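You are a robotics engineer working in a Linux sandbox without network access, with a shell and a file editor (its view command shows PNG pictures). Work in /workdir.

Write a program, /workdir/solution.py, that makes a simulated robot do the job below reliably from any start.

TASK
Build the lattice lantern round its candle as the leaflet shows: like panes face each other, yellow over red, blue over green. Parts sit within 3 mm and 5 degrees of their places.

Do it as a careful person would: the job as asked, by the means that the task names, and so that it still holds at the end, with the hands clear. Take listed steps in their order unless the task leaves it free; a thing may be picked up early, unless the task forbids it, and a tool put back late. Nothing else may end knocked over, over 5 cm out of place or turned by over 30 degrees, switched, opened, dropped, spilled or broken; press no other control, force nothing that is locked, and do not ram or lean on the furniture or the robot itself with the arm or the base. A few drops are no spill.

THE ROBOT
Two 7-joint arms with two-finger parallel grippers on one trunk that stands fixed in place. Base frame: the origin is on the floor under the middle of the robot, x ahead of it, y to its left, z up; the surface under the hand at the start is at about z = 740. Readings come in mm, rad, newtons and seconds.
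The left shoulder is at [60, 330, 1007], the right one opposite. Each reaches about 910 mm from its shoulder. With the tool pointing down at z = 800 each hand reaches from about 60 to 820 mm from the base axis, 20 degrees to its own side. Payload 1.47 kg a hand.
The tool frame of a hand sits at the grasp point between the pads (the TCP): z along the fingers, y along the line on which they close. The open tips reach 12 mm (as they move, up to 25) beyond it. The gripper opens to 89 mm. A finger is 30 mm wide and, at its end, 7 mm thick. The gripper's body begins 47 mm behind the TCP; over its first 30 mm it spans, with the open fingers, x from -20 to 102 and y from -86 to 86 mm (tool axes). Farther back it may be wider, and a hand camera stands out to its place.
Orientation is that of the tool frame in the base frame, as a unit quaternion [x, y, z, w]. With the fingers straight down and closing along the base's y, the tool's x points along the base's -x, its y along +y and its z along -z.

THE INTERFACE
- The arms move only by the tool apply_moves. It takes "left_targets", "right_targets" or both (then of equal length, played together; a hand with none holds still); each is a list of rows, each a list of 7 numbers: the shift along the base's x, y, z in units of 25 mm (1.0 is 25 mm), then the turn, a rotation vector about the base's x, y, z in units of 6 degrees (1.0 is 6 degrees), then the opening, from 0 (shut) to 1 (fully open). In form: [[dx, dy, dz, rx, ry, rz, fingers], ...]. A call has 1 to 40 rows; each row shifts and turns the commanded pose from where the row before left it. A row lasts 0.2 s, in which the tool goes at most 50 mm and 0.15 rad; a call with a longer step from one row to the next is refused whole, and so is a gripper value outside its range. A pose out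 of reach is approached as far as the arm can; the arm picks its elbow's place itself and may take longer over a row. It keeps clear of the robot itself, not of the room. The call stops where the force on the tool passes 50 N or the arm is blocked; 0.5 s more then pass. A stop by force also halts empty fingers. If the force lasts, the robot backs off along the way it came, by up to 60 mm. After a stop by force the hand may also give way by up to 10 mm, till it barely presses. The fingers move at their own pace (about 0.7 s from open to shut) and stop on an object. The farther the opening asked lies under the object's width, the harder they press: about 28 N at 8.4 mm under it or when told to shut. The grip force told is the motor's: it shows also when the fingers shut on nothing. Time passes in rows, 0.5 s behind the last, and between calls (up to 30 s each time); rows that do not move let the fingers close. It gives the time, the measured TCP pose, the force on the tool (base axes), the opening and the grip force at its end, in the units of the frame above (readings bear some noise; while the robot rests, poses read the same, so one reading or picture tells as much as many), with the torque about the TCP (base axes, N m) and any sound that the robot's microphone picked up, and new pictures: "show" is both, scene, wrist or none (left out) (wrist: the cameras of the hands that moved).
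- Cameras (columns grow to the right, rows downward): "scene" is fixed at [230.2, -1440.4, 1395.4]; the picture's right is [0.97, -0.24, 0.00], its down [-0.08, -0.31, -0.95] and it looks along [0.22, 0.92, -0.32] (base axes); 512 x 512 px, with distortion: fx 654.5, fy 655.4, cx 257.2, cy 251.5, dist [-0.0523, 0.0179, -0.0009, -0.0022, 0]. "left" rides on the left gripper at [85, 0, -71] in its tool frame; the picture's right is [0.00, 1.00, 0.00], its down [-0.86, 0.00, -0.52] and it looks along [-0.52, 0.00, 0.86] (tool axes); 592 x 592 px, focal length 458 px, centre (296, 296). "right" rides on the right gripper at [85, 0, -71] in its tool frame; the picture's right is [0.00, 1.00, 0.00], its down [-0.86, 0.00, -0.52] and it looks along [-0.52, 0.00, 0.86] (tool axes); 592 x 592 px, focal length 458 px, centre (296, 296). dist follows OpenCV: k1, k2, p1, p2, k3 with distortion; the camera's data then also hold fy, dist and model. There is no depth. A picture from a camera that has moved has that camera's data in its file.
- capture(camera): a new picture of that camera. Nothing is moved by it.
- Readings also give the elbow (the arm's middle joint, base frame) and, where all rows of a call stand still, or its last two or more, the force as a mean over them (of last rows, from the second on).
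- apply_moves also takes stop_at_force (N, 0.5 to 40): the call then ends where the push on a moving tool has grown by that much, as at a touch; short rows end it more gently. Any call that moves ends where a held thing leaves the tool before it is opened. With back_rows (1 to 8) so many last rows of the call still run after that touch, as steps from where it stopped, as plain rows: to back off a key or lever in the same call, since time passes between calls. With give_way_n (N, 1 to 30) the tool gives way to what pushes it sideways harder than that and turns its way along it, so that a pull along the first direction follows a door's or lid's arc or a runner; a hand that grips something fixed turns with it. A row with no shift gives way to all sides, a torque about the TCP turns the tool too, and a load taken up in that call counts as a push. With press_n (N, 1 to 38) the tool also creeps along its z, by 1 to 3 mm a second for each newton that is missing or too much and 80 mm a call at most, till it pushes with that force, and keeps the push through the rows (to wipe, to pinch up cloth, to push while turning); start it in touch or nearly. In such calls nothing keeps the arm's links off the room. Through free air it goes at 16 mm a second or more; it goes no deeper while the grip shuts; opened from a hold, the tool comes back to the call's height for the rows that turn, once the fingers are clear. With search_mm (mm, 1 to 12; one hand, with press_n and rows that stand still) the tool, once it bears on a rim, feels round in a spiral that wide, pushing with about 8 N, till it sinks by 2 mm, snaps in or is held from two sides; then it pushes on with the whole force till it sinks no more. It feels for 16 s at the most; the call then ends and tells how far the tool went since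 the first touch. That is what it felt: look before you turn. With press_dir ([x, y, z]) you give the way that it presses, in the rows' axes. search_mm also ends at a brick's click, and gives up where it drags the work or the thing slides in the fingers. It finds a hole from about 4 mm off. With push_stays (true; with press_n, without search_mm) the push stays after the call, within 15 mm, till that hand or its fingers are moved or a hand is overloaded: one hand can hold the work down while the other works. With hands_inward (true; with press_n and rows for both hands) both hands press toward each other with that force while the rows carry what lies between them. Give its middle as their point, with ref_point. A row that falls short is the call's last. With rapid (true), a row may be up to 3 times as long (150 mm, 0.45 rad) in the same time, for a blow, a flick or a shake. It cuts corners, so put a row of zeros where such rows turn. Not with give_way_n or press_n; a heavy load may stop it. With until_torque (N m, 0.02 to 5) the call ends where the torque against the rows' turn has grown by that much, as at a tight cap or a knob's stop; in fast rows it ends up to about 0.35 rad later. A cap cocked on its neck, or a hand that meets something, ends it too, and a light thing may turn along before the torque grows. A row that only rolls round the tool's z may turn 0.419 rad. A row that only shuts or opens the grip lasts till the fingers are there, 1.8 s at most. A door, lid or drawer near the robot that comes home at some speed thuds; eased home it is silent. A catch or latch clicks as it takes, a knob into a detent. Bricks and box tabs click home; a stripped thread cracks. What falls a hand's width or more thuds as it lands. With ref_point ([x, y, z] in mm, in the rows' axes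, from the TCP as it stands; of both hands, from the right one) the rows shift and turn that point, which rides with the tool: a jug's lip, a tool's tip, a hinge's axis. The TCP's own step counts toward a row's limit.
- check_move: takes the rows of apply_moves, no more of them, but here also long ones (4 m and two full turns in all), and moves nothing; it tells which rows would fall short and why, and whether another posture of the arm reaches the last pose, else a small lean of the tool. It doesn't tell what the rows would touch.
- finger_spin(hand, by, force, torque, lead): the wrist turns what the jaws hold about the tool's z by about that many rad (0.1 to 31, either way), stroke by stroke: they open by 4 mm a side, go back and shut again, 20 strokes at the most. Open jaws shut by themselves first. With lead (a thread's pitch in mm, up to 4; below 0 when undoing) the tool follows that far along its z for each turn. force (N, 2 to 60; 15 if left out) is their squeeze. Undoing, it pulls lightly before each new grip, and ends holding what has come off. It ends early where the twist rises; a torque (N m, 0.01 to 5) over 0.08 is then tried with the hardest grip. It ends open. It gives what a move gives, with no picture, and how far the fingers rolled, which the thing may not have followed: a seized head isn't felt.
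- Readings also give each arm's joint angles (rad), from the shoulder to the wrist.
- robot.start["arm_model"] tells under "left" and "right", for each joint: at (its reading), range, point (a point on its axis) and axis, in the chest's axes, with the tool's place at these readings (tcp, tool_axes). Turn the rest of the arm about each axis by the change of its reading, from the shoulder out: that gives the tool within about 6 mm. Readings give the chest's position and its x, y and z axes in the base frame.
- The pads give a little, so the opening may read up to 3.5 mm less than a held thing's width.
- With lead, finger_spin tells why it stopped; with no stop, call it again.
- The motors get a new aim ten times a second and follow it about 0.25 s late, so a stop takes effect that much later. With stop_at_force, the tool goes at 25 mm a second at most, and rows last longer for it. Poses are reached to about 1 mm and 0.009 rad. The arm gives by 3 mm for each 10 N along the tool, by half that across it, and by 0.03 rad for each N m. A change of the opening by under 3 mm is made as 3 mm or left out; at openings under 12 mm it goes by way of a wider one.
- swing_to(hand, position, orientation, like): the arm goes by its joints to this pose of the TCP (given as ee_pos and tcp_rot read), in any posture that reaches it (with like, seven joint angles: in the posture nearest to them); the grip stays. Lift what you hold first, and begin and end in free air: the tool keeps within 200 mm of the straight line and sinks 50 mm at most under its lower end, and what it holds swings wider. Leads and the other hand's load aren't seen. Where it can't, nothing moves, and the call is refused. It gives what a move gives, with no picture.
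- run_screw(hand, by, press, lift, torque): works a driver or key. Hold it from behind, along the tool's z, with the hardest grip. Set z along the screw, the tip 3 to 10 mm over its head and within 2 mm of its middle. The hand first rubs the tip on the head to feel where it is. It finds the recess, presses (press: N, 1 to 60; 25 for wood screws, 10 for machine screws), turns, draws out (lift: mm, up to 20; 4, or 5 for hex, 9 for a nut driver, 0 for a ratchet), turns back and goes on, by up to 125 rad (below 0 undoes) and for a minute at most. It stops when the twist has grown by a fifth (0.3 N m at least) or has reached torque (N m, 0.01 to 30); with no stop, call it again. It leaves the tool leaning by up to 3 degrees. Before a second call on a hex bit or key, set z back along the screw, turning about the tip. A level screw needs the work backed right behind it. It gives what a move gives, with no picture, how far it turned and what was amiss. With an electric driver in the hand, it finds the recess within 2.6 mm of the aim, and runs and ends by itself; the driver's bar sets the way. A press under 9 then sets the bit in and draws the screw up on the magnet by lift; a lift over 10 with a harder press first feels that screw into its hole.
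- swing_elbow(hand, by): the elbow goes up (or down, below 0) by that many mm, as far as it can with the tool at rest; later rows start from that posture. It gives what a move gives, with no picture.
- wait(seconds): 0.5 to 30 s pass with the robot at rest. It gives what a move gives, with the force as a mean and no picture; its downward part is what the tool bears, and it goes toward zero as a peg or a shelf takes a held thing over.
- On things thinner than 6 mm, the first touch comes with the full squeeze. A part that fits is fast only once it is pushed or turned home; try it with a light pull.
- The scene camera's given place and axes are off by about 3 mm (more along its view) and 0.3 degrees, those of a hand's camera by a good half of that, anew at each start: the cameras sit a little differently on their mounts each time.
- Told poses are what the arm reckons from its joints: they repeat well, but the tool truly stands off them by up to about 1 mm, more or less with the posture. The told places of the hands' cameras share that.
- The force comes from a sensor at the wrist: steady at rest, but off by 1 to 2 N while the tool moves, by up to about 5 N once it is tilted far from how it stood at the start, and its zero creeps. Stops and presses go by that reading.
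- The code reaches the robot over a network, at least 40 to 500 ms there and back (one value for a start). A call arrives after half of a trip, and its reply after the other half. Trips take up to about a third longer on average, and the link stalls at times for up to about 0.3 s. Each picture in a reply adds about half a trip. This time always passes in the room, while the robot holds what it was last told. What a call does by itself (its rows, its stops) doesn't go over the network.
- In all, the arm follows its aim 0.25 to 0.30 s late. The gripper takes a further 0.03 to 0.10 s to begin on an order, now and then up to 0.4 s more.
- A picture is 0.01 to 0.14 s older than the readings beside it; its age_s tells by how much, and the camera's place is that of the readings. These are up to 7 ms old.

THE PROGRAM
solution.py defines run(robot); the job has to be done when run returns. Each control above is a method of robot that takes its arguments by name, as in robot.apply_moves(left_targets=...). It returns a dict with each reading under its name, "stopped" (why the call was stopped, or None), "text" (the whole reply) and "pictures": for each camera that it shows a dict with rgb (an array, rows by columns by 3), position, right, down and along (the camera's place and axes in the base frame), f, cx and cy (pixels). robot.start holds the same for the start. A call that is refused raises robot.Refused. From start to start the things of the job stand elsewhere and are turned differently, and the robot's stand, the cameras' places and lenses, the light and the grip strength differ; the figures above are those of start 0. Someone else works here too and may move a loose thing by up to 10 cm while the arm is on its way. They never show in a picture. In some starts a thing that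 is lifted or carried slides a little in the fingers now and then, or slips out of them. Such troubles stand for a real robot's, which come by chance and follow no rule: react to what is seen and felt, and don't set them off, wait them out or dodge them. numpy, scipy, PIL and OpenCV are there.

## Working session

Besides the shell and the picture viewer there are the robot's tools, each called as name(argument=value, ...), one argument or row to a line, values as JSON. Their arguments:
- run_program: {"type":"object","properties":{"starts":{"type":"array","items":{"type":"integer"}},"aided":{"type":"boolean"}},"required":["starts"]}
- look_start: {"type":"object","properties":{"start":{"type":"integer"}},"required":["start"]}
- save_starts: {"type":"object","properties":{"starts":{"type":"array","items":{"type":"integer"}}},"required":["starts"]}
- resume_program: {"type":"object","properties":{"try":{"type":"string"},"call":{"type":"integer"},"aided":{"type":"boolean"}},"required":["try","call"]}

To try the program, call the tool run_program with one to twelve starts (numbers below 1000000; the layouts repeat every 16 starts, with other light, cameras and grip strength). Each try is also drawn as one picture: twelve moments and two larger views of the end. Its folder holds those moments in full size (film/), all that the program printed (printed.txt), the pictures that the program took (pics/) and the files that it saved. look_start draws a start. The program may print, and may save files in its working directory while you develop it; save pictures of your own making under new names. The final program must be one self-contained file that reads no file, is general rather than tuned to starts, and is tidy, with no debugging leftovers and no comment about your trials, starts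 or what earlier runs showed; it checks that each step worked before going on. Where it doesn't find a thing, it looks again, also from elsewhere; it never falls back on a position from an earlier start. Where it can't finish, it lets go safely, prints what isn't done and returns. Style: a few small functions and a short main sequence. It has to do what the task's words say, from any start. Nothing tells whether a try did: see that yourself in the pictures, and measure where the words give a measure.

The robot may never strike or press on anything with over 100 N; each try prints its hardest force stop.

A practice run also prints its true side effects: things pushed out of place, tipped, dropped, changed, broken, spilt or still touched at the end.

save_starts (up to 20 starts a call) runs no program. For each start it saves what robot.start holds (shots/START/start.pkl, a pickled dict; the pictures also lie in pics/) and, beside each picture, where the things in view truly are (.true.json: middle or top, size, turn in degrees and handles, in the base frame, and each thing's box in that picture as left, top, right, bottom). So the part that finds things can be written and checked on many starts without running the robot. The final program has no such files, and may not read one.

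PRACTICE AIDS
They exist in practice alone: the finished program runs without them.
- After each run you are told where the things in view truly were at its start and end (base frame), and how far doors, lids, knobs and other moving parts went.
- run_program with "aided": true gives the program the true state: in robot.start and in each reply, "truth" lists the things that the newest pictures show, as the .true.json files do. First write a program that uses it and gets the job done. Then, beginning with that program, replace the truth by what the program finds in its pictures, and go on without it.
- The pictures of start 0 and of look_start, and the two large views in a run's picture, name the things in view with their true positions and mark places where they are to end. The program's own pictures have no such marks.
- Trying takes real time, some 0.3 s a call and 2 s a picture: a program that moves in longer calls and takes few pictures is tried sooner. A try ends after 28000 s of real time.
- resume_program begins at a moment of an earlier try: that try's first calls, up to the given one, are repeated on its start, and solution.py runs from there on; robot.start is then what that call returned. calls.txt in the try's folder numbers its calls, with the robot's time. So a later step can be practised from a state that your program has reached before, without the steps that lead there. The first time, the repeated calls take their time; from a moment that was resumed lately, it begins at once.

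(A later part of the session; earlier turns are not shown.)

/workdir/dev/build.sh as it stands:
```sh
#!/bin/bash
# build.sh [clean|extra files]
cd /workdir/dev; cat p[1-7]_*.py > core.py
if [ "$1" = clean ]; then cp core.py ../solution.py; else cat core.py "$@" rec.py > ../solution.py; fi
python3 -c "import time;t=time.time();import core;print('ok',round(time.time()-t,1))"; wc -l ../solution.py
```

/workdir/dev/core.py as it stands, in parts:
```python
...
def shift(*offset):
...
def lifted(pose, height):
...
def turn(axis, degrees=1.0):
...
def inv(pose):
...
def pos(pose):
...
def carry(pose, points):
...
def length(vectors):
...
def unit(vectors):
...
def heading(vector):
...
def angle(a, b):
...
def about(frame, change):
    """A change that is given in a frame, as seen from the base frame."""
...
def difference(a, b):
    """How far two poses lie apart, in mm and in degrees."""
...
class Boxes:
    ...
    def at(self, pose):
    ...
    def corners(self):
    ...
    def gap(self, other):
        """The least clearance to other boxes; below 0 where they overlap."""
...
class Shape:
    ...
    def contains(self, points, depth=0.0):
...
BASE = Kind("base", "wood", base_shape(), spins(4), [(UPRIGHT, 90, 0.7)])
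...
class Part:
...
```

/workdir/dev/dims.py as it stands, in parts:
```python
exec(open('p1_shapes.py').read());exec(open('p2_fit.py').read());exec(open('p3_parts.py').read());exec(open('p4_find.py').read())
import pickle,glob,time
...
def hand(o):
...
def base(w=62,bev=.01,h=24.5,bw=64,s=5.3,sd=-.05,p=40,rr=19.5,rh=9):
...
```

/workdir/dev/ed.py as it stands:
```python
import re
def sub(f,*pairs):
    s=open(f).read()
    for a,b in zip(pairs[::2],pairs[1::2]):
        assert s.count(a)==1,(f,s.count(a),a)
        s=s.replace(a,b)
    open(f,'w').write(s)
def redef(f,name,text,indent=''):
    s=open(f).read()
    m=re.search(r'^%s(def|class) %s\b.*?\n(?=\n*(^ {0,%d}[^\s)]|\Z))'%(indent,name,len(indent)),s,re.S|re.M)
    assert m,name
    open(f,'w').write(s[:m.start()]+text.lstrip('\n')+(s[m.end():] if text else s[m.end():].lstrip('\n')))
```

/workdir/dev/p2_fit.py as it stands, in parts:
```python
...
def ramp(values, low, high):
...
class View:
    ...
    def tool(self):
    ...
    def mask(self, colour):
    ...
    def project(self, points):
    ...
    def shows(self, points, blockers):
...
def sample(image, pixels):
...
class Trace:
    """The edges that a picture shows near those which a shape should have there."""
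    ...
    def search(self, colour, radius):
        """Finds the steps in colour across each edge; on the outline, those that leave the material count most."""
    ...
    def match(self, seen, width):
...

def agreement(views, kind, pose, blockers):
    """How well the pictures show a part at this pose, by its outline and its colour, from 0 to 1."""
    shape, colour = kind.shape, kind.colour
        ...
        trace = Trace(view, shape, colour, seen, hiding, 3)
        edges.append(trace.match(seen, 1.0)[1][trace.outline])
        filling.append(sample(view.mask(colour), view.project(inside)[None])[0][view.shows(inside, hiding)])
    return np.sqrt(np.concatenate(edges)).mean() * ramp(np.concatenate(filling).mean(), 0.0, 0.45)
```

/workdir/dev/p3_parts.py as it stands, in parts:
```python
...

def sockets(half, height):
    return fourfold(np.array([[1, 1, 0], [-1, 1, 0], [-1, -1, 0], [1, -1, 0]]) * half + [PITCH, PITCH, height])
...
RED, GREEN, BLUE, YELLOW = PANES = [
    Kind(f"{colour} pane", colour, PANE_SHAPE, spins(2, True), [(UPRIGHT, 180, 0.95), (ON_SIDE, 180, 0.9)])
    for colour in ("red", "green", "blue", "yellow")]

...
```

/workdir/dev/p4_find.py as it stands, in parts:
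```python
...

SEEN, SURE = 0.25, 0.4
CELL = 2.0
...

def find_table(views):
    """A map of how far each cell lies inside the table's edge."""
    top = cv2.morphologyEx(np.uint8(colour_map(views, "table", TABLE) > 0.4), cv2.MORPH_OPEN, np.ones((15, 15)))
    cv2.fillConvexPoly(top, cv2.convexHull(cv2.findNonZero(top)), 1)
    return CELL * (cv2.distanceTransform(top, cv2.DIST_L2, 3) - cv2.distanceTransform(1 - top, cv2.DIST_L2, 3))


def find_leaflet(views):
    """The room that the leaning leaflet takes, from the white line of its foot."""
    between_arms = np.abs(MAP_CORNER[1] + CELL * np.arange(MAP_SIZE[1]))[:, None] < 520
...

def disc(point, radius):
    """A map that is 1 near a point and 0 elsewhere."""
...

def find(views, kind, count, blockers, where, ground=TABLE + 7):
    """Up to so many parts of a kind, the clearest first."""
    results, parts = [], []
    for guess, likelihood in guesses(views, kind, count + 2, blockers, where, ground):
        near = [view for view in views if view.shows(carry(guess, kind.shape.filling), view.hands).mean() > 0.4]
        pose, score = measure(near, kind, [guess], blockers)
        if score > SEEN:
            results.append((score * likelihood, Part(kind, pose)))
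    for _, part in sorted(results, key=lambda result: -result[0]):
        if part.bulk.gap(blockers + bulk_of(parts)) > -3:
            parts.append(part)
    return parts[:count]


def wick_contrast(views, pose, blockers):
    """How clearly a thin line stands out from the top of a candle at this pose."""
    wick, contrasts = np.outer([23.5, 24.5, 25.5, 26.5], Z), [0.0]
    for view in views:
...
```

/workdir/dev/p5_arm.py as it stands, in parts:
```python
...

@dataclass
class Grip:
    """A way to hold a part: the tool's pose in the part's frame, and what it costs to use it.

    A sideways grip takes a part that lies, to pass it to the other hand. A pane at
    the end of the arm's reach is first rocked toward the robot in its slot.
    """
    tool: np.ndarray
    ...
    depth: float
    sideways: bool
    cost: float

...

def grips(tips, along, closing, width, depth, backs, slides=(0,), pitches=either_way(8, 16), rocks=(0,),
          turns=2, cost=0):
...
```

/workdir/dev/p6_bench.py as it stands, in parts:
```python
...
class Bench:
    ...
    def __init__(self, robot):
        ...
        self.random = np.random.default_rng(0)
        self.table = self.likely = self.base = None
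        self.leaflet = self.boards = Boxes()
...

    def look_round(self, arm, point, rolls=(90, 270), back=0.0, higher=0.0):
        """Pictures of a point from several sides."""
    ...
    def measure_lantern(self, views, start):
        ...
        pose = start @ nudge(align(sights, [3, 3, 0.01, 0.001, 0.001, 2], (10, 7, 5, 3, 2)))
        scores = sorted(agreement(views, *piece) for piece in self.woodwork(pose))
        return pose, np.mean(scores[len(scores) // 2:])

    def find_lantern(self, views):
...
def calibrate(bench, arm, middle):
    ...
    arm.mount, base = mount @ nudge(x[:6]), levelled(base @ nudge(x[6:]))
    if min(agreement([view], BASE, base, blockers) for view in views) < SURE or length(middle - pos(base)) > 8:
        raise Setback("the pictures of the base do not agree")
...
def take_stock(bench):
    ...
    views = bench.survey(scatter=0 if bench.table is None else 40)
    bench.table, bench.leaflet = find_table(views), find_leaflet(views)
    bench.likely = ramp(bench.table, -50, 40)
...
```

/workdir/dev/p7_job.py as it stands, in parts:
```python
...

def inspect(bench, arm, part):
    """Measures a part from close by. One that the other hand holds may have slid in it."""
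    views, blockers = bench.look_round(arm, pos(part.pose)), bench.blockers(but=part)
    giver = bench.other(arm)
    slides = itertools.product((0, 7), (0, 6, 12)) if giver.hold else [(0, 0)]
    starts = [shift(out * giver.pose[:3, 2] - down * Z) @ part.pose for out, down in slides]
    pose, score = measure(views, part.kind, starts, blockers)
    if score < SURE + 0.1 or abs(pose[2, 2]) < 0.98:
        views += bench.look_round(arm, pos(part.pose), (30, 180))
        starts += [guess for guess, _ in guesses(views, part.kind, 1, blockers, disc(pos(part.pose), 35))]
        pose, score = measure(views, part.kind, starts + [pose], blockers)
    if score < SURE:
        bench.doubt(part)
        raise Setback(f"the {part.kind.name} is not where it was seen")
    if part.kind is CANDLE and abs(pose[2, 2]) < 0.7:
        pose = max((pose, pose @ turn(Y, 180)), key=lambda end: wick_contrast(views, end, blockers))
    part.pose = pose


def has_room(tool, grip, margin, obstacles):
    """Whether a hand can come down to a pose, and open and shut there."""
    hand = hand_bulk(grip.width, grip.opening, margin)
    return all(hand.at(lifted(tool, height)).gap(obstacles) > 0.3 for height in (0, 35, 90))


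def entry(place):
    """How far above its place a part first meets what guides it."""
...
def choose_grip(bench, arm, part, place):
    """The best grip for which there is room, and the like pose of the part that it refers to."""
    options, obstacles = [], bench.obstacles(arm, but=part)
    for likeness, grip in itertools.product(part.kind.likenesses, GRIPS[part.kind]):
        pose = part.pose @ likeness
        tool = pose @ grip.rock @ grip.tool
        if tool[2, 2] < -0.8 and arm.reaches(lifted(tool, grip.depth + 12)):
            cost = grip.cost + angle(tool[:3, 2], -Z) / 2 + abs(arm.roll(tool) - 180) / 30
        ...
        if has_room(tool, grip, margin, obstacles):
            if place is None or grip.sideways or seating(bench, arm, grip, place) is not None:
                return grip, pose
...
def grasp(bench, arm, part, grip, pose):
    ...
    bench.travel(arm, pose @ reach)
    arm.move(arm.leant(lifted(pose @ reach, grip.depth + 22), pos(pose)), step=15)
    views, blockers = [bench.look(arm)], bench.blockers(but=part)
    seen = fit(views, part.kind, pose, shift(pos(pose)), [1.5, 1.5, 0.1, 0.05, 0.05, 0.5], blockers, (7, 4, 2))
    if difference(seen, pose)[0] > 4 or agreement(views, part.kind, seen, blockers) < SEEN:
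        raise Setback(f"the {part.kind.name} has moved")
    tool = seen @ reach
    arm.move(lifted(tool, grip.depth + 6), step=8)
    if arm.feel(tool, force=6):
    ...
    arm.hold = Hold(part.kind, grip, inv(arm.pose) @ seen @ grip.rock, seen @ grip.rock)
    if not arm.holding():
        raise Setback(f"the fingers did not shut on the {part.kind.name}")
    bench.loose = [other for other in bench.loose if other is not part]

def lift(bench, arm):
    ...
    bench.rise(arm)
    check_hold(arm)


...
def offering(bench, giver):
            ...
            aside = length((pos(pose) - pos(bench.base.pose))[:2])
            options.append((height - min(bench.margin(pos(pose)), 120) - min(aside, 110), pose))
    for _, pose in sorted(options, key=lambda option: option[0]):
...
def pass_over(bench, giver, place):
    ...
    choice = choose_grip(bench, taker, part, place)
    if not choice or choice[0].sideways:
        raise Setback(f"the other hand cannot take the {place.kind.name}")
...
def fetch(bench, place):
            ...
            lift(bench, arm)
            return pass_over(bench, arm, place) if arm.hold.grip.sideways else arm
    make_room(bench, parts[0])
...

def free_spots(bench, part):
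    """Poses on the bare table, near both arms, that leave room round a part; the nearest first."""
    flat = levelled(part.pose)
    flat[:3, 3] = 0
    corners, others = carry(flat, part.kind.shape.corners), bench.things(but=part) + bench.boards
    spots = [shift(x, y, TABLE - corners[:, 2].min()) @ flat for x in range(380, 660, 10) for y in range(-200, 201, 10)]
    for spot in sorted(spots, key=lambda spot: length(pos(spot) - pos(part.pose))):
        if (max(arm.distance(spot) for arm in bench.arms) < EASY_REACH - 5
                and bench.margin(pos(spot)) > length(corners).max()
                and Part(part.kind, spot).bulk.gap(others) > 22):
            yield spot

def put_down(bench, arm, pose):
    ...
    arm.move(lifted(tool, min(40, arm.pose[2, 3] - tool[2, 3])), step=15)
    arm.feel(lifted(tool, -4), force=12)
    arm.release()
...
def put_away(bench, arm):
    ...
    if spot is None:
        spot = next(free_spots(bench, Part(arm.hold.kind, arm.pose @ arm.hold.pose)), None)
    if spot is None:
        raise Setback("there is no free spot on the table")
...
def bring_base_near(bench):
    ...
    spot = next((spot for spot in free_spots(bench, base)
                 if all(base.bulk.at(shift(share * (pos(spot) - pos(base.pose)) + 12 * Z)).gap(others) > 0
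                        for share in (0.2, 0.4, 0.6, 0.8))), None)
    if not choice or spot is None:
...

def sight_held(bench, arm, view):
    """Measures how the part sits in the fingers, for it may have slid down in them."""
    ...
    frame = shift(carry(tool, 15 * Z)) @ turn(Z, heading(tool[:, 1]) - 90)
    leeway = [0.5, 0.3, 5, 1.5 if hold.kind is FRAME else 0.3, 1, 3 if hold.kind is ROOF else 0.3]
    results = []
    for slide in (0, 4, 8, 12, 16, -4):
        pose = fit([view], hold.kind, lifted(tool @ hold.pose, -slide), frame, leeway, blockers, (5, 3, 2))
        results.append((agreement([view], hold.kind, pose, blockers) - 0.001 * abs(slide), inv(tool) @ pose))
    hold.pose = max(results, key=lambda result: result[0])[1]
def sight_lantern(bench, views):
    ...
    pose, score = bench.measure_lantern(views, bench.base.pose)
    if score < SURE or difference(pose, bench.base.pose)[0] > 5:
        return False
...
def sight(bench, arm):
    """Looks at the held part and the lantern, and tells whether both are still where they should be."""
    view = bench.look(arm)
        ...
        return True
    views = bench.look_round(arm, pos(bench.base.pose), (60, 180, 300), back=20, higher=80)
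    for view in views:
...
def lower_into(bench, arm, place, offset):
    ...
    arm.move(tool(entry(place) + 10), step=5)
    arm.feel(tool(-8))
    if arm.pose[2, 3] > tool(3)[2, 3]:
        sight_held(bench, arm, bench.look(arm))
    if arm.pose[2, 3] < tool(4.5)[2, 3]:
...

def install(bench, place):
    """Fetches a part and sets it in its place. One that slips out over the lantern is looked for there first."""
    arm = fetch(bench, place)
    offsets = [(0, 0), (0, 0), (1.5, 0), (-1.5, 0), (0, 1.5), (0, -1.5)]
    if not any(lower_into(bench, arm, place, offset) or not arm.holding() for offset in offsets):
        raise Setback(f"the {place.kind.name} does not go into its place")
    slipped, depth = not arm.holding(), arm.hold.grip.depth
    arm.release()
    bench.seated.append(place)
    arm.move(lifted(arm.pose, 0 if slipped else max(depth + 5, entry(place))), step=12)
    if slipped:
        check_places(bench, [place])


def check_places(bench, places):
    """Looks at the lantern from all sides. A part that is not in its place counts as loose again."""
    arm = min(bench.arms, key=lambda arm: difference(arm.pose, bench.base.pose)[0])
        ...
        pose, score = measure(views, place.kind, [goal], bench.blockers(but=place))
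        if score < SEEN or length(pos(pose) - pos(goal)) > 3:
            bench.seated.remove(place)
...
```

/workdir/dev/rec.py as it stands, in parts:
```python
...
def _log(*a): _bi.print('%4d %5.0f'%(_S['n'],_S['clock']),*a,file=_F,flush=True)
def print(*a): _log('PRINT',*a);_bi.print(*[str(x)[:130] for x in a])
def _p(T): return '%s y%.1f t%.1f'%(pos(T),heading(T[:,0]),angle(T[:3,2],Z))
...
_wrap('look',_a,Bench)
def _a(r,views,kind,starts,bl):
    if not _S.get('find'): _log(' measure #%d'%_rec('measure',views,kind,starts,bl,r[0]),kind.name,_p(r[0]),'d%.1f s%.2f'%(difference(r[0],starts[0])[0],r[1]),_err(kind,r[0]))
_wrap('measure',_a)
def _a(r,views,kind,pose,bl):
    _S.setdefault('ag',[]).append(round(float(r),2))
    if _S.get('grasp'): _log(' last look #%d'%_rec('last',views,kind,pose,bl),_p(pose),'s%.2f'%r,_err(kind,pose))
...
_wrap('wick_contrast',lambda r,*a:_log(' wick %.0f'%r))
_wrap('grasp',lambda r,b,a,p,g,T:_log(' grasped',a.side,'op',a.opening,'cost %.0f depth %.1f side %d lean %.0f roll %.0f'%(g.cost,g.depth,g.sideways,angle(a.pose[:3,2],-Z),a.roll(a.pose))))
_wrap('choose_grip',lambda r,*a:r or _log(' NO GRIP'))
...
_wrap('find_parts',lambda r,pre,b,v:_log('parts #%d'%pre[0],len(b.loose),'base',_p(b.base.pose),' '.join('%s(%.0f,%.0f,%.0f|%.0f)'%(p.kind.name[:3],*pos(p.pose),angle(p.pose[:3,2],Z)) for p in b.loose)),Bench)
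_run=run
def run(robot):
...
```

View /tmp/o.png

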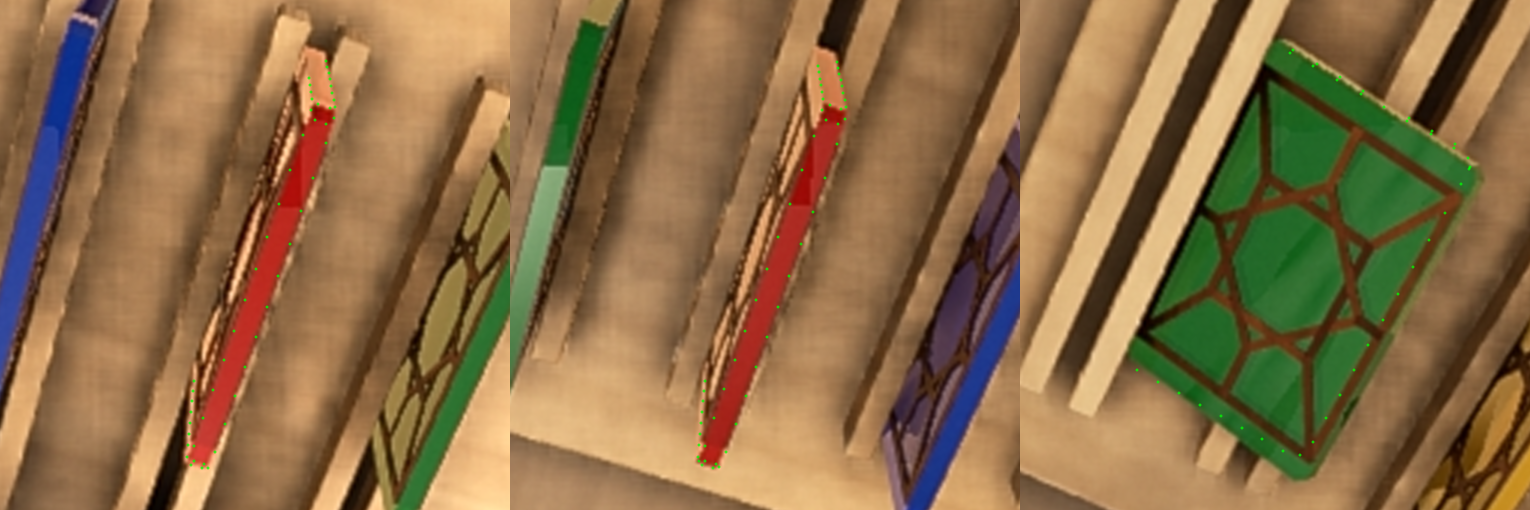

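```bash
cd /workdir/dev; cat > held.py <<'EOF'
import re,sys,glob,numpy as np
np.set_printoptions(suppress=True,precision=1)
E={}
for d in sys.argv[1:]:
    out=[]
    for l in open(d+'/out.txt'):
        if '=====' in l: kind=l.split('=====')[1].split('[')[0].split()[-1]
        if 'grasped' in l: n=0
        if ' held #' in l:
            n+=1;v=[np.array(x.split(),float) for x in re.findall(r'\[([^]]*)\]',l)];k=re.search(r'#(\d+)',l)[1]
            if len(v)>2: E.setdefault(kind,[]).append(v[2])
            if (np.abs(v[0]).max()>3 or len(v)>2 and np.abs(v[2]).max()>4) and not(kind=='roof' and n>1): out.append('%s#%s/%d dz%.0f e%s'%(kind,k,n,v[0][2],'%.0f'%v[2][np.abs(v[2]).argmax()] if len(v)>2 else ''))
    print(d[-10:],'; '.join(out))
for k,e in E.items(): print(k,len(e),np.median(e,0),np.std(e,0))
EOF
python3 held.py ../runs/012_*
```

```text
012_start1 
012_start2 post#35/2 dz-4 e6; post#37/3 dz5 e0
012_start3 post#15/1 dz5 e-3; post#21/1 dz4 e-4; post#27/1 dz4 e-3; post#33/4 dz15 e-18; post#36/1 dz5 e-4; pane#62/1 dz7 e-2; pane#64/2 dz-4 e4; pane#66/3 dz0 e4; pane#122/1 dz8 e5; pane#124/2 dz-5 e9; pane#126/3 dz5 e4; pane#138/6 dz4 e2; pane#141/1 dz3 e-2
012_start4 post#15/1 dz4 e-4; post#19/3 dz-4 e-1; post#20/4 dz4 e-4; post#22/5 dz-4 e0; post#26/1 dz3 e-4; post#32/1 dz6 e-4; post#34/2 dz-0 e-5; post#38/1 dz4 e-4
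012_start6 
012_start7 post#15/1 dz-3 e1; post#33/1 dz3 e-4; post#35/2 dz-0 e-4
012_start8 
012_start9 post#26/2 dz-4 e3; post#28/3 dz4 e-1; pane#54/1 dz3 e1
post 55 [ 0.2  0.3 -0.2] [0.6 0.4 3.4]
pane 87 [0.2 0.8 1.9] [1.1 1.4 1.2]
rail 28 [0.1 0.  0.8] [0.9 0.6 0.7]
```

```bash
cd /workdir/dev; cat > t.py <<'EOF'
from replay import *
ims=[]
for d,k in(('3',15),('3',33),('4',15),('2',35),('3',122),('9',142)):
    r=Run('012_start'+d)
    while r.calls[k][0]!='held': k-=1
    b,(v,kind,hold)=r.call(k)
    ims.append(draw(v,[Part(kind,v.tool@hold)],scale=2)[200:1100,462:722])
save(ims,'/tmp/o.png',6)
EOF
python3 t.py; grep -E "#(12[0-6]|60|61|62) |#12[0-6]" ../runs/012_start3/out.txt | grep -v lantern | cut -c11-130;  grep -B12 "goal 51.5" ../runs/012_start9/out.txt | grep -E "measure|last|held|lant|grasp" | sed -E 's/\[0\.[0-9]+, [^]]*\]//' | cut -c11-130
```

```text
  measure #60 green pane [ 624.7 -386.6  780.4] y80.1 t0.0 d1.5 s0.60 ERR [ 1.7 -2.6  6.4] 0 tilt7
  last look #61 [ 624.6 -386.7  780.4] y-100.0 t0.0 s0.51 ERR [ 1.6 -2.7  6.4] -0 tilt7
  held #62 [0.1 0.1 6.8] [ 0.1  0.1 -0.1] s0.60 ERR [ 0.3 -1.5 -0.8] -0 tilt0
  measure #120 blue pane [ 714.1 -396.6  786.2] y80.3 t0.0 d2.4 s0.55 ERR [ 2.1  3.4 12.2] 0 tilt8
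  last look #121 [ 714.2 -396.   786.2] y-99.9 t0.0 s0.47 ERR [ 2.2  4.  12.2] 0 tilt8
  held #122 [0.  0.  8.4] [ 0.   0.1 -0.1] s0.44 ERR [-2.5  4.8  4.1] -0 tilt2
  held #124 [-0.1 -0.1 -5.2] [ 0.1 -0.2 -0.1] s0.49 ERR [-2.8  3.9  9.3] -0 tilt2
  held #126 [-0. -0.  5.] [-0.  -0.   0.1] s0.31 ERR [-2.7  3.7  4. ] -0 tilt1
  lantern #133 True [0.5 0.3 0. ] [-0.   0.   0.5]  ERR [2.  1.2 0.2] -0 tilt0
  measure #134 yellow pane [ 733.2 -286.3  776. ] y88.2 t0.0 d4.5 s0.68 ERR [1.2 0.7 2. ] 0 tilt0
  last look #135 [ 733.  -286.3  776. ] y87.9 t0.0 s0.73 ERR [1.  0.7 2. ] -0 tilt0
  grasped right op 4.0 cost 0 depth 19.0 side 0 lean 0 roll 96
  held #136 [ 0.1  0.1 -0.5] [ 0.   0.1 -0.1] s0.76 ERR [1.6 0.5 1.8] -0 tilt0
  lantern #137 True [-0.9 -0.7  0. ] [ 0.  -0.  -0.4]  ERR [1.1 0.5 0.2] -0 tilt0
  held #138 [-0.1 -0.   0.2] [-0.   0.1  0.1] s0.75 ERR [1.7 0.3 2.2] 0 tilt0
  lantern #139 True [ 0.8 -0.   0. ] [ 0.   0.  -0.4]  ERR [1.9 0.5 0.2] -1 tilt0
```

View /tmp/o.png

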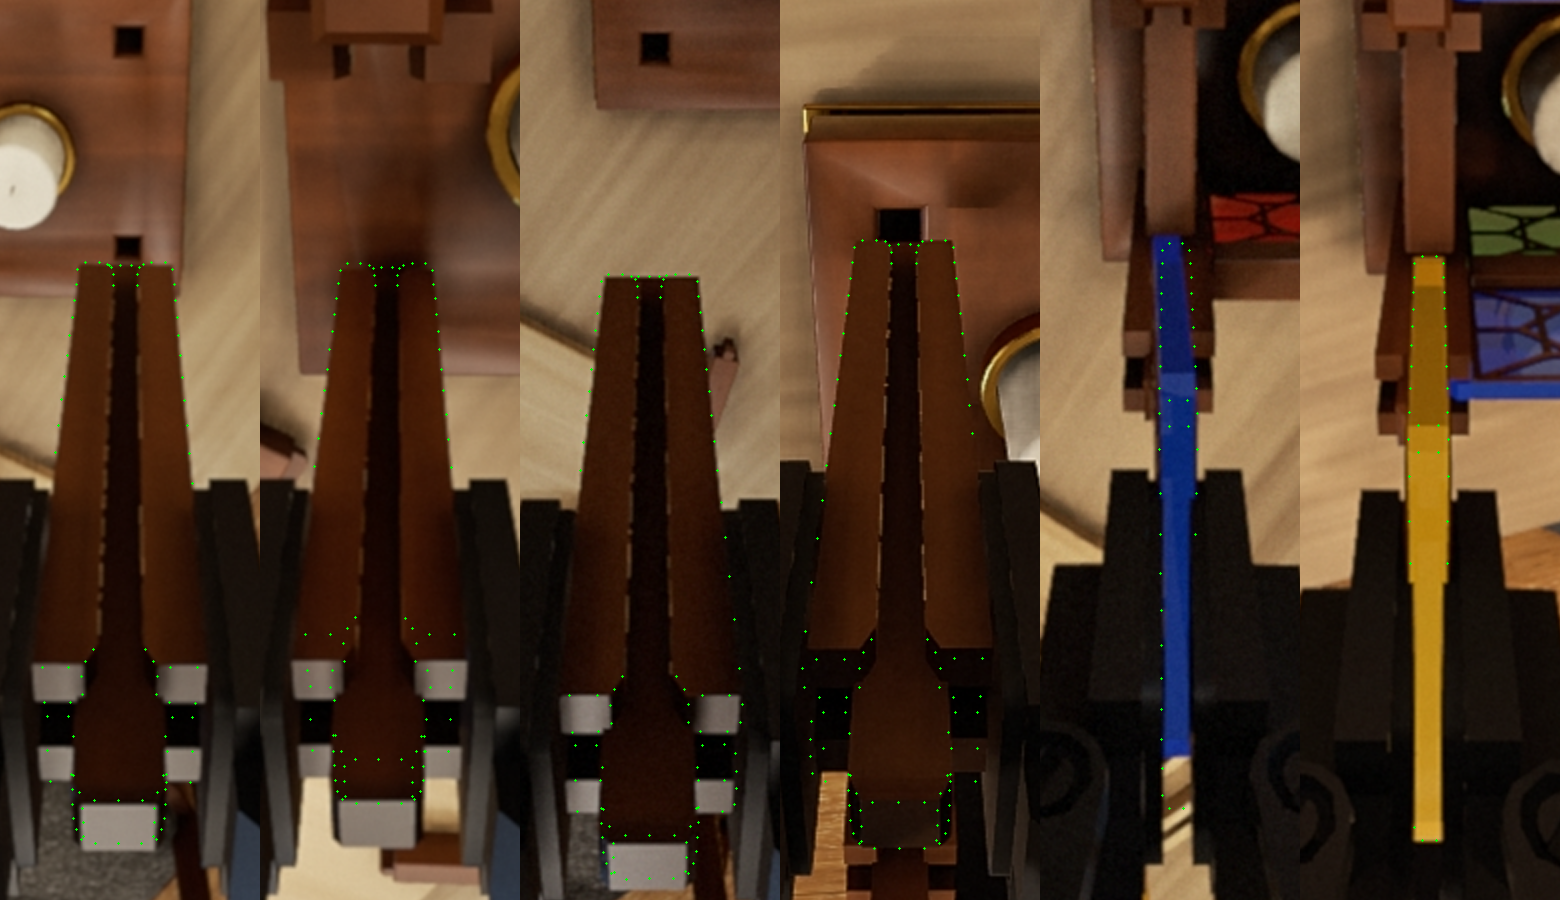

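```bash
cd /workdir/dev; cat > bench_held.py <<'EOF'
from replay import *
def tr(r,kind,T):
    c=[t for t in r.truth or [] if kind.name in t['name']]
    if not c: return None
    t=min(c,key=lambda t:length(np.array(t['centre'])-pos(T)));d=pos(T)-t['centre']
    return d if length(d)<30 else None
def alledges(v,kind,pose,bl):
    seen=inv(v.pose)@pose;t=Trace(v,kind.shape,kind.colour,seen,bl+v.hands,3)
    w=np.sqrt(t.match(seen,1.0)[1]);return np.mean(np.r_[w*np.where(t.outline,1,2),0,0,0,0])
if __name__=='__main__':
  R={}
  for s in (2,3,4,6,7,9):
    r=Run('012_start%d'%s)
    for k,c in enumerate(r.calls):
        if c[0]=='last': first=None
        if c[0]!='held' or c[2][1][1] in('roof','candle','top frame'): continue
        b,(v,kind,hold)=r.call(k)
        if first is None: first=hold
        tool=v.tool;bl=b.things();frame=shift(carry(tool,15*Z))@turn(Z,heading(tool[:,1])-90)
        e0=tr(r,kind,tool@first)
        if e0 is None or length(e0)>4: continue
        res=[]
        for slide in(0,3,6,9,12,15,-3):
            p=fit([v],kind,lifted(tool@first,-slide),frame,[.5,.3,3,.3,1,.3],bl,(6,4,2))
            res.append((slide,agreement([v],kind,p,bl),alledges(v,kind,p,bl),tr(r,kind,p)[2]))
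        res=np.array(res)
        R.setdefault(kind.name.split()[-1],[]).append([e0[2]]+[res[np.argmax(res[:,j]-.001*abs(res[:,0])),3] for j in(1,2)])
  for k,e in R.items(): e=np.array(e);print(k,len(e),'med',np.median(e,0),'std',e.std(0),'max',np.abs(e).max(0))
EOF
time python3 bench_held.py
```

```text
post 55 med [0.3 0.4 0.2] std [1.  2.5 0.8] max [2.  5.6 2.2]
pane 78 med [1.2 1.8 1.8] std [0.7 0.7 0.8] max [3.8 3.8 3.8]
rail 28 med [1.  0.8 0.8] std [1.6 0.8 0.8] max [3.1 2.3 2.3]
real	0m12.642s
user	0m11.609s
sys	0m0.331s
```

```bash
cd /workdir/dev; python3 - <<'EOF'
from ed import *
sub('p2_fit.py','''        edges.append(trace.match(seen, 1.0)[1][trace.outline])
''','''        edges.append(trace.match(seen, 1.0)[1] * np.where(trace.outline, 1, 3))
''','by its outline and its colour','by its edges and its colour')
sub('p4_find.py','''def find(views''','''def search(views, kind, starts, blockers, rounds):
    """As measure, but also tries the best pose so far tipped at random about its corners."""
    random = np.random.default_rng(len(views))
    best = measure(views, kind, starts, blockers)
    for size in (6, 12, 25) * rounds:
        pivot = shift(random.choice(kind.shape.corners))
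        start = best[0] @ about(pivot, turn(random.choice([X, X, Y, Z]), random.normal(0, size)))
        start = shift(random.normal(0, size / 4, 3) * [0.5, 0.5, 1]) @ start
        best = max(best, measure(views, kind, [start], blockers), key=lambda result: result[1])
    return best


def find(views''')
EOF
bash build.sh; cat > bench_insp.py <<'EOF'
from bench_held import *
import time
R={}
for s in sys.argv[1:]:
    r=Run('012_start'+s);seen=set()
    for k,c in enumerate(r.calls):
        if c[0]!='measure' or (len(c[2][0])==4 and r.calls[k-1][1]==c[1]): continue
        key=(c[2][1][1],*np.round(pos(c[2][4])/15),len(c[2][0]))
        if key in seen: continue
        seen.add(key)
        b,(v,kind,starts,bl,res)=r.call(k)
        t=time.time();p0,s0=measure(v,kind,starts,bl);p1,s1=search(v,kind,starts,bl,4);t=time.time()-t
        e0,e1=tr(r,kind,p0),tr(r,kind,p1)
        R.setdefault(kind.name.split()[-1],[]).append((s1,t))
        if kind is not BASE and e1 is not None and max(length(e0),length(e1))>4 or s1<.5 or s1-s0>.08: print(s,k,kind.name,len(v),e0,'%.2f'%s0,e1,'%.2f'%s1,'t%.0f'%angle(p1[:3,2],Z))
for k,e in R.items(): e=np.array(e);print(k,len(e),np.percentile(e[:,0],[0,25,50,100]).round(2).tolist(),'time %.1f'%e[:,1].mean())
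EOF
(python3 bench_insp.py 1 2 3 8 > /tmp/b1 &  python3 bench_insp.py 4 6 7 9 > /tmp/b2; wait; cat /tmp/b1 /tmp/b2)
```

```text
ok 0.4
1524 ../solution.py
1 14 post 2 None 0.16 None 0.26 t94
1 15 post 4 None 0.24 None 0.35 t85
1 17 post 2 None 0.08 None 0.16 t100
1 18 post 4 None 0.15 None 0.31 t105
1 20 post 2 None 0.16 None 0.23 t92
1 21 post 4 None 0.18 None 0.25 t77
1 23 post 2 None 0.09 None 0.19 t81
1 24 post 4 None 0.10 None 0.42 t76
1 26 post 2 None 0.10 None 0.12 t93
1 27 post 4 None 0.18 None 0.20 t80
1 29 post 2 None 0.32 None 0.32 t91
1 30 post 4 None 0.31 None 0.33 t87
1 32 post 2 None 0.04 None 0.09 t83
1 33 post 4 None 0.12 None 0.20 t96
1 35 post 2 None 0.34 None 0.36 t85
1 36 post 4 None 0.33 None 0.33 t91
2 115 yellow pane 2 [-1.   1.1  1. ] 0.60 [-0.1  1.3  1. ] 0.69 t0
3 57 green pane 2 [-4.7 -0.4  5.8] 0.01 [2.5 0.6 0.7] 0.65 t0
3 58 green pane 4 [-3.7  1.3  2.3] 0.19 [-0.2  0.7  1.3] 0.71 t6
3 60 green pane 2 [ 1.7 -2.6  6.4] 0.59 [-0.6  1.2  0.7] 0.67 t8
3 117 blue pane 2 [-9.4  2.   3.6] 0.00 [12.1  7.1 -4.3] 0.16 t0
3 118 blue pane 4 [-8.7  3.2  9.7] 0.14 [2.  1.2 0.4] 0.58 t0
3 120 blue pane 2 [ 2.1  3.4 12.2] 0.54 [2.5 6.2 9.8] 0.62 t10
3 150 top frame 2 None 0.46 None 0.74 t0
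8 6 candle 2 None 0.27 None 0.43 t101
8 7 candle 4 None 0.28 None 0.43 t102
8 9 candle 2 None 0.14 None 0.30 t89
8 10 candle 4 None 0.15 None 0.26 t19
8 12 candle 2 None 0.17 None 0.34 t95
8 13 candle 4 None 0.18 None 0.35 t90
8 15 candle 2 None 0.24 None 0.30 t90
8 16 candle 4 None 0.26 None 0.33 t90
8 18 candle 2 None 0.24 None 0.44 t97
8 19 candle 4 None 0.29 None 0.43 t100
8 21 candle 2 None 0.18 None 0.27 t80
8 22 candle 4 None 0.24 None 0.33 t92
8 24 candle 2 None 0.06 None 0.23 t14
8 25 candle 4 None 0.11 None 0.39 t67
8 27 candle 2 None 0.36 None 0.43 t40
8 28 candle 4 None 0.39 None 0.43 t83
base 8 [0.74, 0.75, 0.76, 0.76] time 0.9
candle 19 [0.23, 0.31, 0.39, 0.77] time 0.7
post 24 [0.09, 0.23, 0.33, 0.77] time 1.6
pane 20 [0.16, 0.62, 0.65, 0.72] time 0.5
rail 13 [0.57, 0.71, 0.74, 0.8] time 1.0
frame 3 [0.74, 0.74, 0.74, 0.79] time 1.2
roof 11 [0.57, 0.58, 0.59, 0.68] time 0.9
4 68 green pane 2 [ 4.1  0.4 -4.9] 0.56 [ 4.2 -0.7 -5. ] 0.59 t95
9 52 red pane 2 [ 1.  -1.4  4.2] 0.59 [ 0.6 -1.4  3.5] 0.60 t3
candle 10 [0.65, 0.68, 0.75, 0.81] time 0.7
post 16 [0.66, 0.71, 0.72, 0.76] time 1.2
pane 26 [0.59, 0.66, 0.67, 0.78] time 0.4
base 6 [0.71, 0.73, 0.74, 0.77] time 0.8
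rail 16 [0.63, 0.71, 0.77, 0.82] time 0.8
roof 6 [0.62, 0.63, 0.65, 0.73] time 0.8
frame 1 [0.76, 0.76, 0.76, 0.76] time 0.9
```

```bash
cd /workdir/dev; python3 - <<'EOF'
from ed import *
redef('p2_fit.py','agreement','''
def agreement(views, *pieces):
    """How well the pictures show some pieces, by edges and colour, from 0 to 1.

    A piece is a kind of part, its pose and what may hide it.
    """
    edges, filling = [np.zeros(4)], [np.zeros(4)]
    for view, (kind, pose, blockers) in itertools.product(views, pieces):
        seen, hiding, inside = inv(view.pose) @ pose, blockers + view.hands, carry(pose, kind.shape.filling)
        trace = Trace(view, kind.shape, kind.colour, seen, hiding, 3)
        edges.append(trace.match(seen, 1.0)[1] * np.where(trace.outline, 1, 3))
        filling.append(sample(view.mask(kind.colour), view.project(inside)[None])[0][view.shows(inside, hiding)])
    return np.sqrt(np.concatenate(edges)).mean() * ramp(np.concatenate(filling).mean(), 0.0, 0.45)
''')
sub('p3_parts.py','''[(UPRIGHT, 180, 0.95), (ON_SIDE, 180, 0.9)])
''','''[(UPRIGHT, 180, 0.95), (ON_SIDE, 180, 0.9)],
         (rocked(8), rocked(-8)))
''','''def sockets(''','''def rocked(degrees):
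    """The pose of a pane that leans in its slot."""
    return about(shift(0, 0, -22), turn(X, degrees))


def sockets(''')
f='p4_find.py'
sub(f,'SEEN, SURE = 0.25, 0.4','SEEN, SURE = 0.3, 0.48','agreement(views, kind, pose, blockers)','agreement(views, (kind, pose, blockers))')
redef(f,'find','''
def find(views, kind, count, blockers, where, ground=TABLE + 7):
    """Up to so many parts of a kind, the clearest first. If too few are clear, it searches harder."""
    candidates = list(guesses(views, kind, count + 2, blockers, where, ground))
    for rounds in (0, 4):
        results, scores = [], {}
        for guess, likelihood in candidates:
            near = [view for view in views if view.shows(carry(guess, kind.shape.filling), view.hands).mean() > 0.4]
            results.append((*search(near, kind, [guess], blockers, rounds), likelihood))
        for pose, score, _ in sorted(results, key=lambda result: -result[1] * result[2] ** 0.4):
            part = Part(kind, pose)
            if score > SEEN and len(scores) < count and part.bulk.gap(blockers + bulk_of(scores)) > -3:
                scores[part] = score
        if sum(score > SURE for score in scores.values()) == count:
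            break
    return list(scores)
''')
redef(f,'find_table','''
def find_table(views):
    """Maps of how far each cell lies inside the table's edge, and how far from anything on the table."""
    def inside(cells):
        return CELL * (cv2.distanceTransform(cells, cv2.DIST_L2, 3) - cv2.distanceTransform(1 - cells, cv2.DIST_L2, 3))

    bare = cv2.morphologyEx(np.uint8(colour_map(views, "table", TABLE) > 0.4), cv2.MORPH_OPEN, np.ones((15, 15)))
    return inside(cv2.fillConvexPoly(bare.copy(), cv2.convexHull(cv2.findNonZero(bare)), 1)), inside(bare)
''')
sub(f,'''def disc(''','''def read_map(cells, point):
    return sample(cells, (point[None, None, :2] - MAP_CORNER) / CELL).item()


def disc(''')
f='p5_arm.py'
sub(f,'''@dataclass
class Grip:
    """A way to hold a part: the tool's pose in the part's frame, and what it costs to use it.

    A sideways grip takes a part that lies, to pass it to the other hand. A pane at
    the end of the arm's reach is first rocked toward the robot in its slot.
''','''SEAT, PASS, MOVE = "to seat it", "to pass it to the other hand", "to set it down elsewhere"


@dataclass
class Grip:
    """A way to hold a part: the tool's pose in the part's frame, what it is good for and what it costs.

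    A pane at the end of the arm's reach is first rocked toward the robot in its slot.
''','    sideways: bool\n','    use: str\n')
s=open(f).read();s=s[:s.index('def grips(')]+'''def grips(use, tips, along, closing, width, depth, backs, slides=(0,), pitches=either_way(8, 16), rocks=(0,), turns=2):
    """Grips with the fingertips at a point, or somewhat back from it, beside it or leaning."""
    site = shift(tips)
    site[:3, :3] = np.column_stack([np.cross(closing, along), closing, along])
    return [Grip(site @ shift(slide, 0, -back - 0.26 * abs(pitch)) @ spin @ turn(Y, pitch) @ shift(0, 0, -tip(width)),
                 rocked(rock), width, width + 13 + 1.5 * abs(rock), depth - back, use,
                 80 * back / depth + abs(slide) + abs(pitch) + 4 * abs(rock) + abs(tips[0]))
            for back, slide, pitch, rock, spin in itertools.product(backs, slides, pitches, rocks, spins(turns))]


def makeshift_grips(shape):
    """Any grips across a box-like shape in which both pads cover some of it."""
    half, found = shape.corners.max(0), []
    pad = np.mgrid[-14:15:2, 0:1, -20:0].reshape(3, -1).T
    for along, closing, across in itertools.permutations([X, Y, Z]):
        width, side = 2 * half @ closing, half @ across
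        if width < 75:
            pads = [pad + [0, sign * (width / 2 - 0.5), tip(width)] for sign in (1, -1)]
            found += [grip for grip in grips(MOVE, along * (half @ along - 16), -along, closing, width, 16,
                                             (0, 6, 10, 13), either_way(side / 2 + 10, side), either_way(20, 40))
                      if min(shape.contains(carry(grip.tool, points)).sum() for points in pads) > 10]
    return found


PANE_GRIPS = (grips(SEAT, (0, 0, 5), -Z, Y, 4, 19, (0, 4, 8), pitches=either_way(6), rocks=either_way(4, 7, 10))
              + grips(PASS, (0, -1.2, 0), -Y, X, 69, 3.2, (-4, -1.5, 0), either_way(12), pitches=(0,))
              + grips(PASS, (21, 0, 0), -X, Y, 4, 13.5, (0,), pitches=(0,))
              + makeshift_grips(PANE_SHAPE))
GRIPS = {
    BASE: grips(MOVE, (0, 0, 1.5), -Z, Y, 39, 7.5, (0,), pitches=either_way(5, 10), turns=12),
    CANDLE: (grips(SEAT, (0, 0, -8), -Z, Y, 30, 30, (0, 5, 9, 13, 17), turns=1)
             + grips(PASS, (0, -12, -16), -Y, X, 30, 27, (0, 4, 8), either_way(4, 8))),
    POST: (grips(SEAT, (0, 0, 26), -Z, Y, 20, 42, (0,), pitches=either_way(8, 16, 24), turns=1)
           + grips(PASS, (0, -8.5, -8), -Y, X, 20, 18.5, (0, 3, 6, 10), either_way(12) + (-25, -40))),
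    RAIL: (grips(SEAT, (0, 0, -5.7), -Z, Y, 12, 12.7, (0, 1, 2.5, 4, 6), either_way(6, 12), either_way(8, 16, 24), turns=1)
           + grips(PASS, (0, -4.8, 0), -Y, X, 69, 10.8, (0, 1, 2.5), either_way(5, 10))
           + grips(PASS, (33, -4.8, 0), -Y, Z, 14, 10.8, (0, 1, 2.5))
           + makeshift_grips(RAIL_SHAPE)),
    FRAME: grips(SEAT, (0, 40.5, -5.5), -Z, Y, 25, 12.5, (0, 1.5, 3), either_way(8), either_way(8)),
    ROOF: grips(SEAT, (0, 0, 28.5), -Z, Y, 21, 23.5, (0,), turns=12),
    **{kind: PANE_GRIPS for kind in PANES},
}


'''
open(f,'w').write(s)
f='p6_bench.py'
sub(f,'self.table = self.likely =','self.table = self.bare = self.likely =','''        scores = sorted(agreement(views, *piece) for piece in self.woodwork(pose))
        return pose, np.mean(scores[len(scores) // 2:])
''','''        return pose, agreement(views, *self.woodwork(pose))
''','agreement([view], BASE, base, blockers)','agreement([view], (BASE, base, blockers))','bench.table, bench.leaflet = find_table(views), find_leaflet(views)','(bench.table, bench.bare), bench.leaflet = find_table(views), find_leaflet(views)','rolls=(90, 270)','rolls=(60, 180, 300)')
redef(f,'margin','','    ')
f='p7_job.py'
redef(f,'inspect','''
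def inspect(bench, arm, part):
    """Measures a part from close by. One that the other hand holds may have slid in it."""
    middle, giver = pos(part.pose), bench.other(arm)
    views, blockers = bench.look_round(arm, middle), bench.blockers(but=part)
    if giver.hold:
        starts = [shift(out * giver.pose[:3, 2] - down * Z) @ part.pose for out in (0, 7) for down in (0, 6, 12)]
    else:
        starts = [part.pose] + [guess for guess, _ in guesses(views, part.kind, 1, blockers, disc(middle, 30))]
    pose, score = search(views, part.kind, starts, blockers, 4)
    if score < SURE + 0.1 or difference(pose, levelled(pose))[1] > 12:
        views += bench.look_round(arm, middle, (30, 120, 240), back=30)
        pose, score = search(views, part.kind, starts + [pose], blockers, 12)
    if score < SURE:
        bench.doubt(part)
        raise Setback(f"the {part.kind.name} is not where it was seen")
    if part.kind is CANDLE and abs(pose[2, 2]) < 0.7:
        pose = max((pose, pose @ turn(Y, 180)), key=lambda end: wick_contrast(views, end, blockers))
    part.pose = pose


def backed_off(tool, distance):
    """The tool's pose farther up, with the fingers kept in their planes."""
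    closing = tool[:3, 1]
    return shift(distance * unit(Z - closing[2] * closing)) @ tool
''')
sub(f,'hand.at(lifted(tool, height))','hand.at(backed_off(tool, height))','''    """The best grip for which there is room, and the like pose of the part that it refers to."""
''','''    """The best grip for which there is room, and the like pose of the part that it refers to.

    With no place given, any grip will do.
    """
''','if tool[2, 2] < -0.8 and arm.reaches(lifted(tool, grip.depth + 12)):','if tool[2, 2] < -0.68 and (grip.use != MOVE or not place) and arm.reaches(lifted(tool, grip.depth + 12)):',
'place is None or grip.sideways or','not place or grip.use == PASS or','arm.leant(lifted(pose @ reach,','arm.leant(backed_off(pose @ reach,','agreement(views, part.kind, seen, blockers)','agreement(views, (part.kind, seen, blockers))','arm.move(lifted(tool, grip.depth + 6)','arm.move(backed_off(tool, grip.depth + 6)',
'choice[0].sideways','choice[0].use != SEAT','if arm.hold.grip.sideways else','if arm.hold.grip.use == PASS else','min(bench.margin(pos(pose)), 120)','min(read_map(bench.table, pos(pose)), 120)',
'arm.feel(lifted(tool, -4), force=12)','arm.feel(lifted(tool, -8), force=10)','agreement([view], hold.kind, pose, blockers)','agreement([view], (hold.kind, pose, blockers))',
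'(0, 4, 8, 12, 16, -4)','(0, 3, 6, 9, 12, 15, -3)','[0.5, 0.3, 5,','[0.5, 0.3, 3,','frame, leeway, blockers, (5, 3, 2))','frame, leeway, blockers, (6, 4, 2))',', (60, 180, 300), back=20',', back=20',
'length(pos(pose) - pos(goal)) > 3:','length(pos(pose) - pos(goal)) > 4.5:','if score < SURE or difference(pose, bench.base.pose)[0] > 5:','if score < SURE - 0.08 or difference(pose, bench.base.pose)[0] > 5:',
'''        spot = next(free_spots(bench, Part(arm.hold.kind, arm.pose @ arm.hold.pose)), None)
''','''        size = length(arm.hold.kind.shape.corners).max()
        spot = next((spot for spot in free_spots(bench, Part(arm.hold.kind, arm.pose @ arm.hold.pose))
                     if arm.distance(spot) < EASY_REACH + 60 and read_map(bench.bare, pos(spot)) > size), None)
''','''                 if all(base.bulk.at(''','''                 if max(each.distance(spot) for each in bench.arms) < EASY_REACH - 5
                 and all(base.bulk.at(''','''                        for share in (0.2''','''                         for share in (0.2''')
redef(f,'free_spots','''
def free_spots(bench, part):
    """Poses on the table that leave room round a part, the nearest first."""
    flat = levelled(part.pose)
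    flat[:3, 3] = 0
    corners, others = carry(flat, part.kind.shape.corners), bench.things(but=part) + bench.boards
    spots = [shift(x, y, TABLE - corners[:, 2].min()) @ flat for x in range(380, 760, 10) for y in range(-560, 561, 10)]
    for spot in sorted(spots, key=lambda spot: length(pos(spot) - pos(part.pose))):
        if read_map(bench.table, pos(spot)) > length(corners).max() and Part(part.kind, spot).bulk.gap(others) > 22:
            yield spot
''')
redef(f,'install','''
def install(bench, place):
    """Fetches a part and sets it in its place. One that slips out on the way is looked for there first."""
    arm, home = fetch(bench, place), False
    with suppress(Setback):
        home = any(lower_into(bench, arm, place, offset) for offset in AIM_OFFSETS)
    if arm.holding() and not home:
        raise Setback(f"the {place.kind.name} does not go into its place")
    depth = arm.hold.grip.depth
    arm.release()
    bench.seated.append(place)
    if home:
        arm.move(lifted(arm.pose, max(depth + 5, entry(place))), step=12)
    else:
        check_places(bench, [place])
''')
sub(f,'''    if not arm.holding():
        return False
    sight_held''','''    check_hold(arm)
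    sight_held''','and tells whether both are still where they should be.','and tells whether that stood where it should; if not, finds it.','''def sight_held(''','''AIM_OFFSETS = [(0, 0), (0, 0), (1.5, 0), (-1.5, 0), (0, 1.5), (0, -1.5)]


def sight_held(''','''    arm.feel(tool(-8))
''','''    arm.feel(tool(-8))
    check_hold(arm)
''')
sub('rec.py',"def _a(r,views,kind,starts,bl):\n    if not _S.get('find'):","def _a(r,views,kind,starts,bl,n=0):\n    if not _S.get('find') and not _S.get('search'):","_wrap('measure',_a)","_wrap('measure',_a);_wrap('search',_a)","def _a(r,views,kind,pose,bl):\n","def _a(r,views,*pc):\n    kind,pose,bl=pc[0]\n","side %d lean","use %s lean","g.sideways","g.use[3:7]","[-6:]","[-7:]",
"_run=run","""_o=free_hands
def free_hands(b):
    _o(b);_S['fails']=_S.get('fails',0)*(_S.get('ns')==len(b.seated))+1;_S['ns']=len(b.seated)
    if _S['fails']>=5: raise RuntimeError('dev abort')
_run=run""","_bi.print(*[str(x)[:130] for x in a])","'Setback' in a[0] or _bi.print(a[0][:60])","[-600:]","[-60:]")
EOF
bash build.sh; cat > t.py <<'EOF'
from bench_held import *
import time
print({k.name:len(v) for k,v in GRIPS.items()})
g=[g for g in GRIPS[POST] if g.use==PASS];print(sorted({round(carry(x.tool,tip(20)*Z)[2]) for x in g}))
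for s in sys.argv[1:]:
    r=Run('012_start'+s);b,(v,)=r.call(1)
    b.table,b.bare=find_table(v);b.likely=ramp(b.table,-50,40)
    t=time.time();b.find_parts(v);t=time.time()-t
    bad=[(x['name'],x['centre'],round(min([length(pos(p.pose)-x['centre']) for p in b.loose if p.kind.name in x['name']]+[99]))) for x in r.truth if any(k in x['name'] for k in KINDS if k!='base') and 'board' not in x['name']]
    print(s,len(b.loose),'%.0fs'%t,[x for x in bad if x[2]>5],[P(p.pose) for p in b.loose if p.kind in(ROOF,CANDLE)])
    L=[]
    for k,c in enumerate(r.calls):
        if c[0]=='lantern' and k<150: b,(v,h)=r.call(k);L.append(b.measure_lantern(v,b.base.pose)[1])
    if L: print('   lantern',np.sort(L)[:4].round(2).tolist(),np.median(L).round(2))
EOF
(python3 t.py 1 2 3 8 > /tmp/b1 2>&1 &  python3 t.py 4 6 7 9 2>&1 | tail -n +3 > /tmp/b2; wait; cat /tmp/b1 /tmp/b2)
```

```text
ok 1.0
1574 ../solution.py
{'base': 60, 'candle': 175, 'post': 207, 'rail': 800, 'top frame': 54, 'roof': 60, 'red pane': 752, 'green pane': 752, 'blue pane': 752, 'yellow pane': 752}
[-20, -8, 4, 17, 32]
1 19 15s [] ['[513.8 472.1 759.7] y0.7 t0.0', '[496.6 310.1 773. ] y0.0 t0.0']
   lantern [0.63, 0.72, 0.76] 0.72
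2 19 14s [] ['[604.3 389.  759. ] y61.1 t0.0', '[573.2 224.3 772.6] y-0.0 t0.0']
   lantern [0.5, 0.52, 0.54, 0.57] 0.65
3 19 17s [] ['[592.5 393.8 758.4] y30.1 t14.0', '[676.8 286.9 774. ] y-0.0 t0.0']
   lantern [0.53, 0.56, 0.56, 0.56] 0.6
8 19 13s [('blue pane', [734.0, -285.0, 774.0], 6), ('green pane', [656.0, -268.0, 774.0], 6)] ['[637.  408.5 758.7] y4.2 t0.0', '[550.9 427.7 772. ] y-0.0 t0.0']
4 19 15s [] ['[534.4 508.  759.1] y5.7 t0.0', '[714.2 491.2 755.9] y97.9 t90.0']
   lantern [0.6, 0.63, 0.63, 0.64] 0.66
6 19 13s [] ['[525.9 270.7 759.6] y0.0 t0.0', '[376.9 373.8 755.5] y0.3 t90.0']
   lantern [0.56, 0.57, 0.57, 0.58] 0.62
7 19 19s [] ['[569.2 282.  757.7] y-0.1 t0.0', '[430.2 203.4 771.3] y-0.0 t3.4']
   lantern [0.47, 0.52, 0.54, 0.55] 0.61
9 19 13s [] ['[625.9 324.3 758.8] y0.5 t0.0', '[494.7 154.7 756.3] y1.6 t93.6']
   lantern [0.44, 0.45, 0.45, 0.46] 0.55
```

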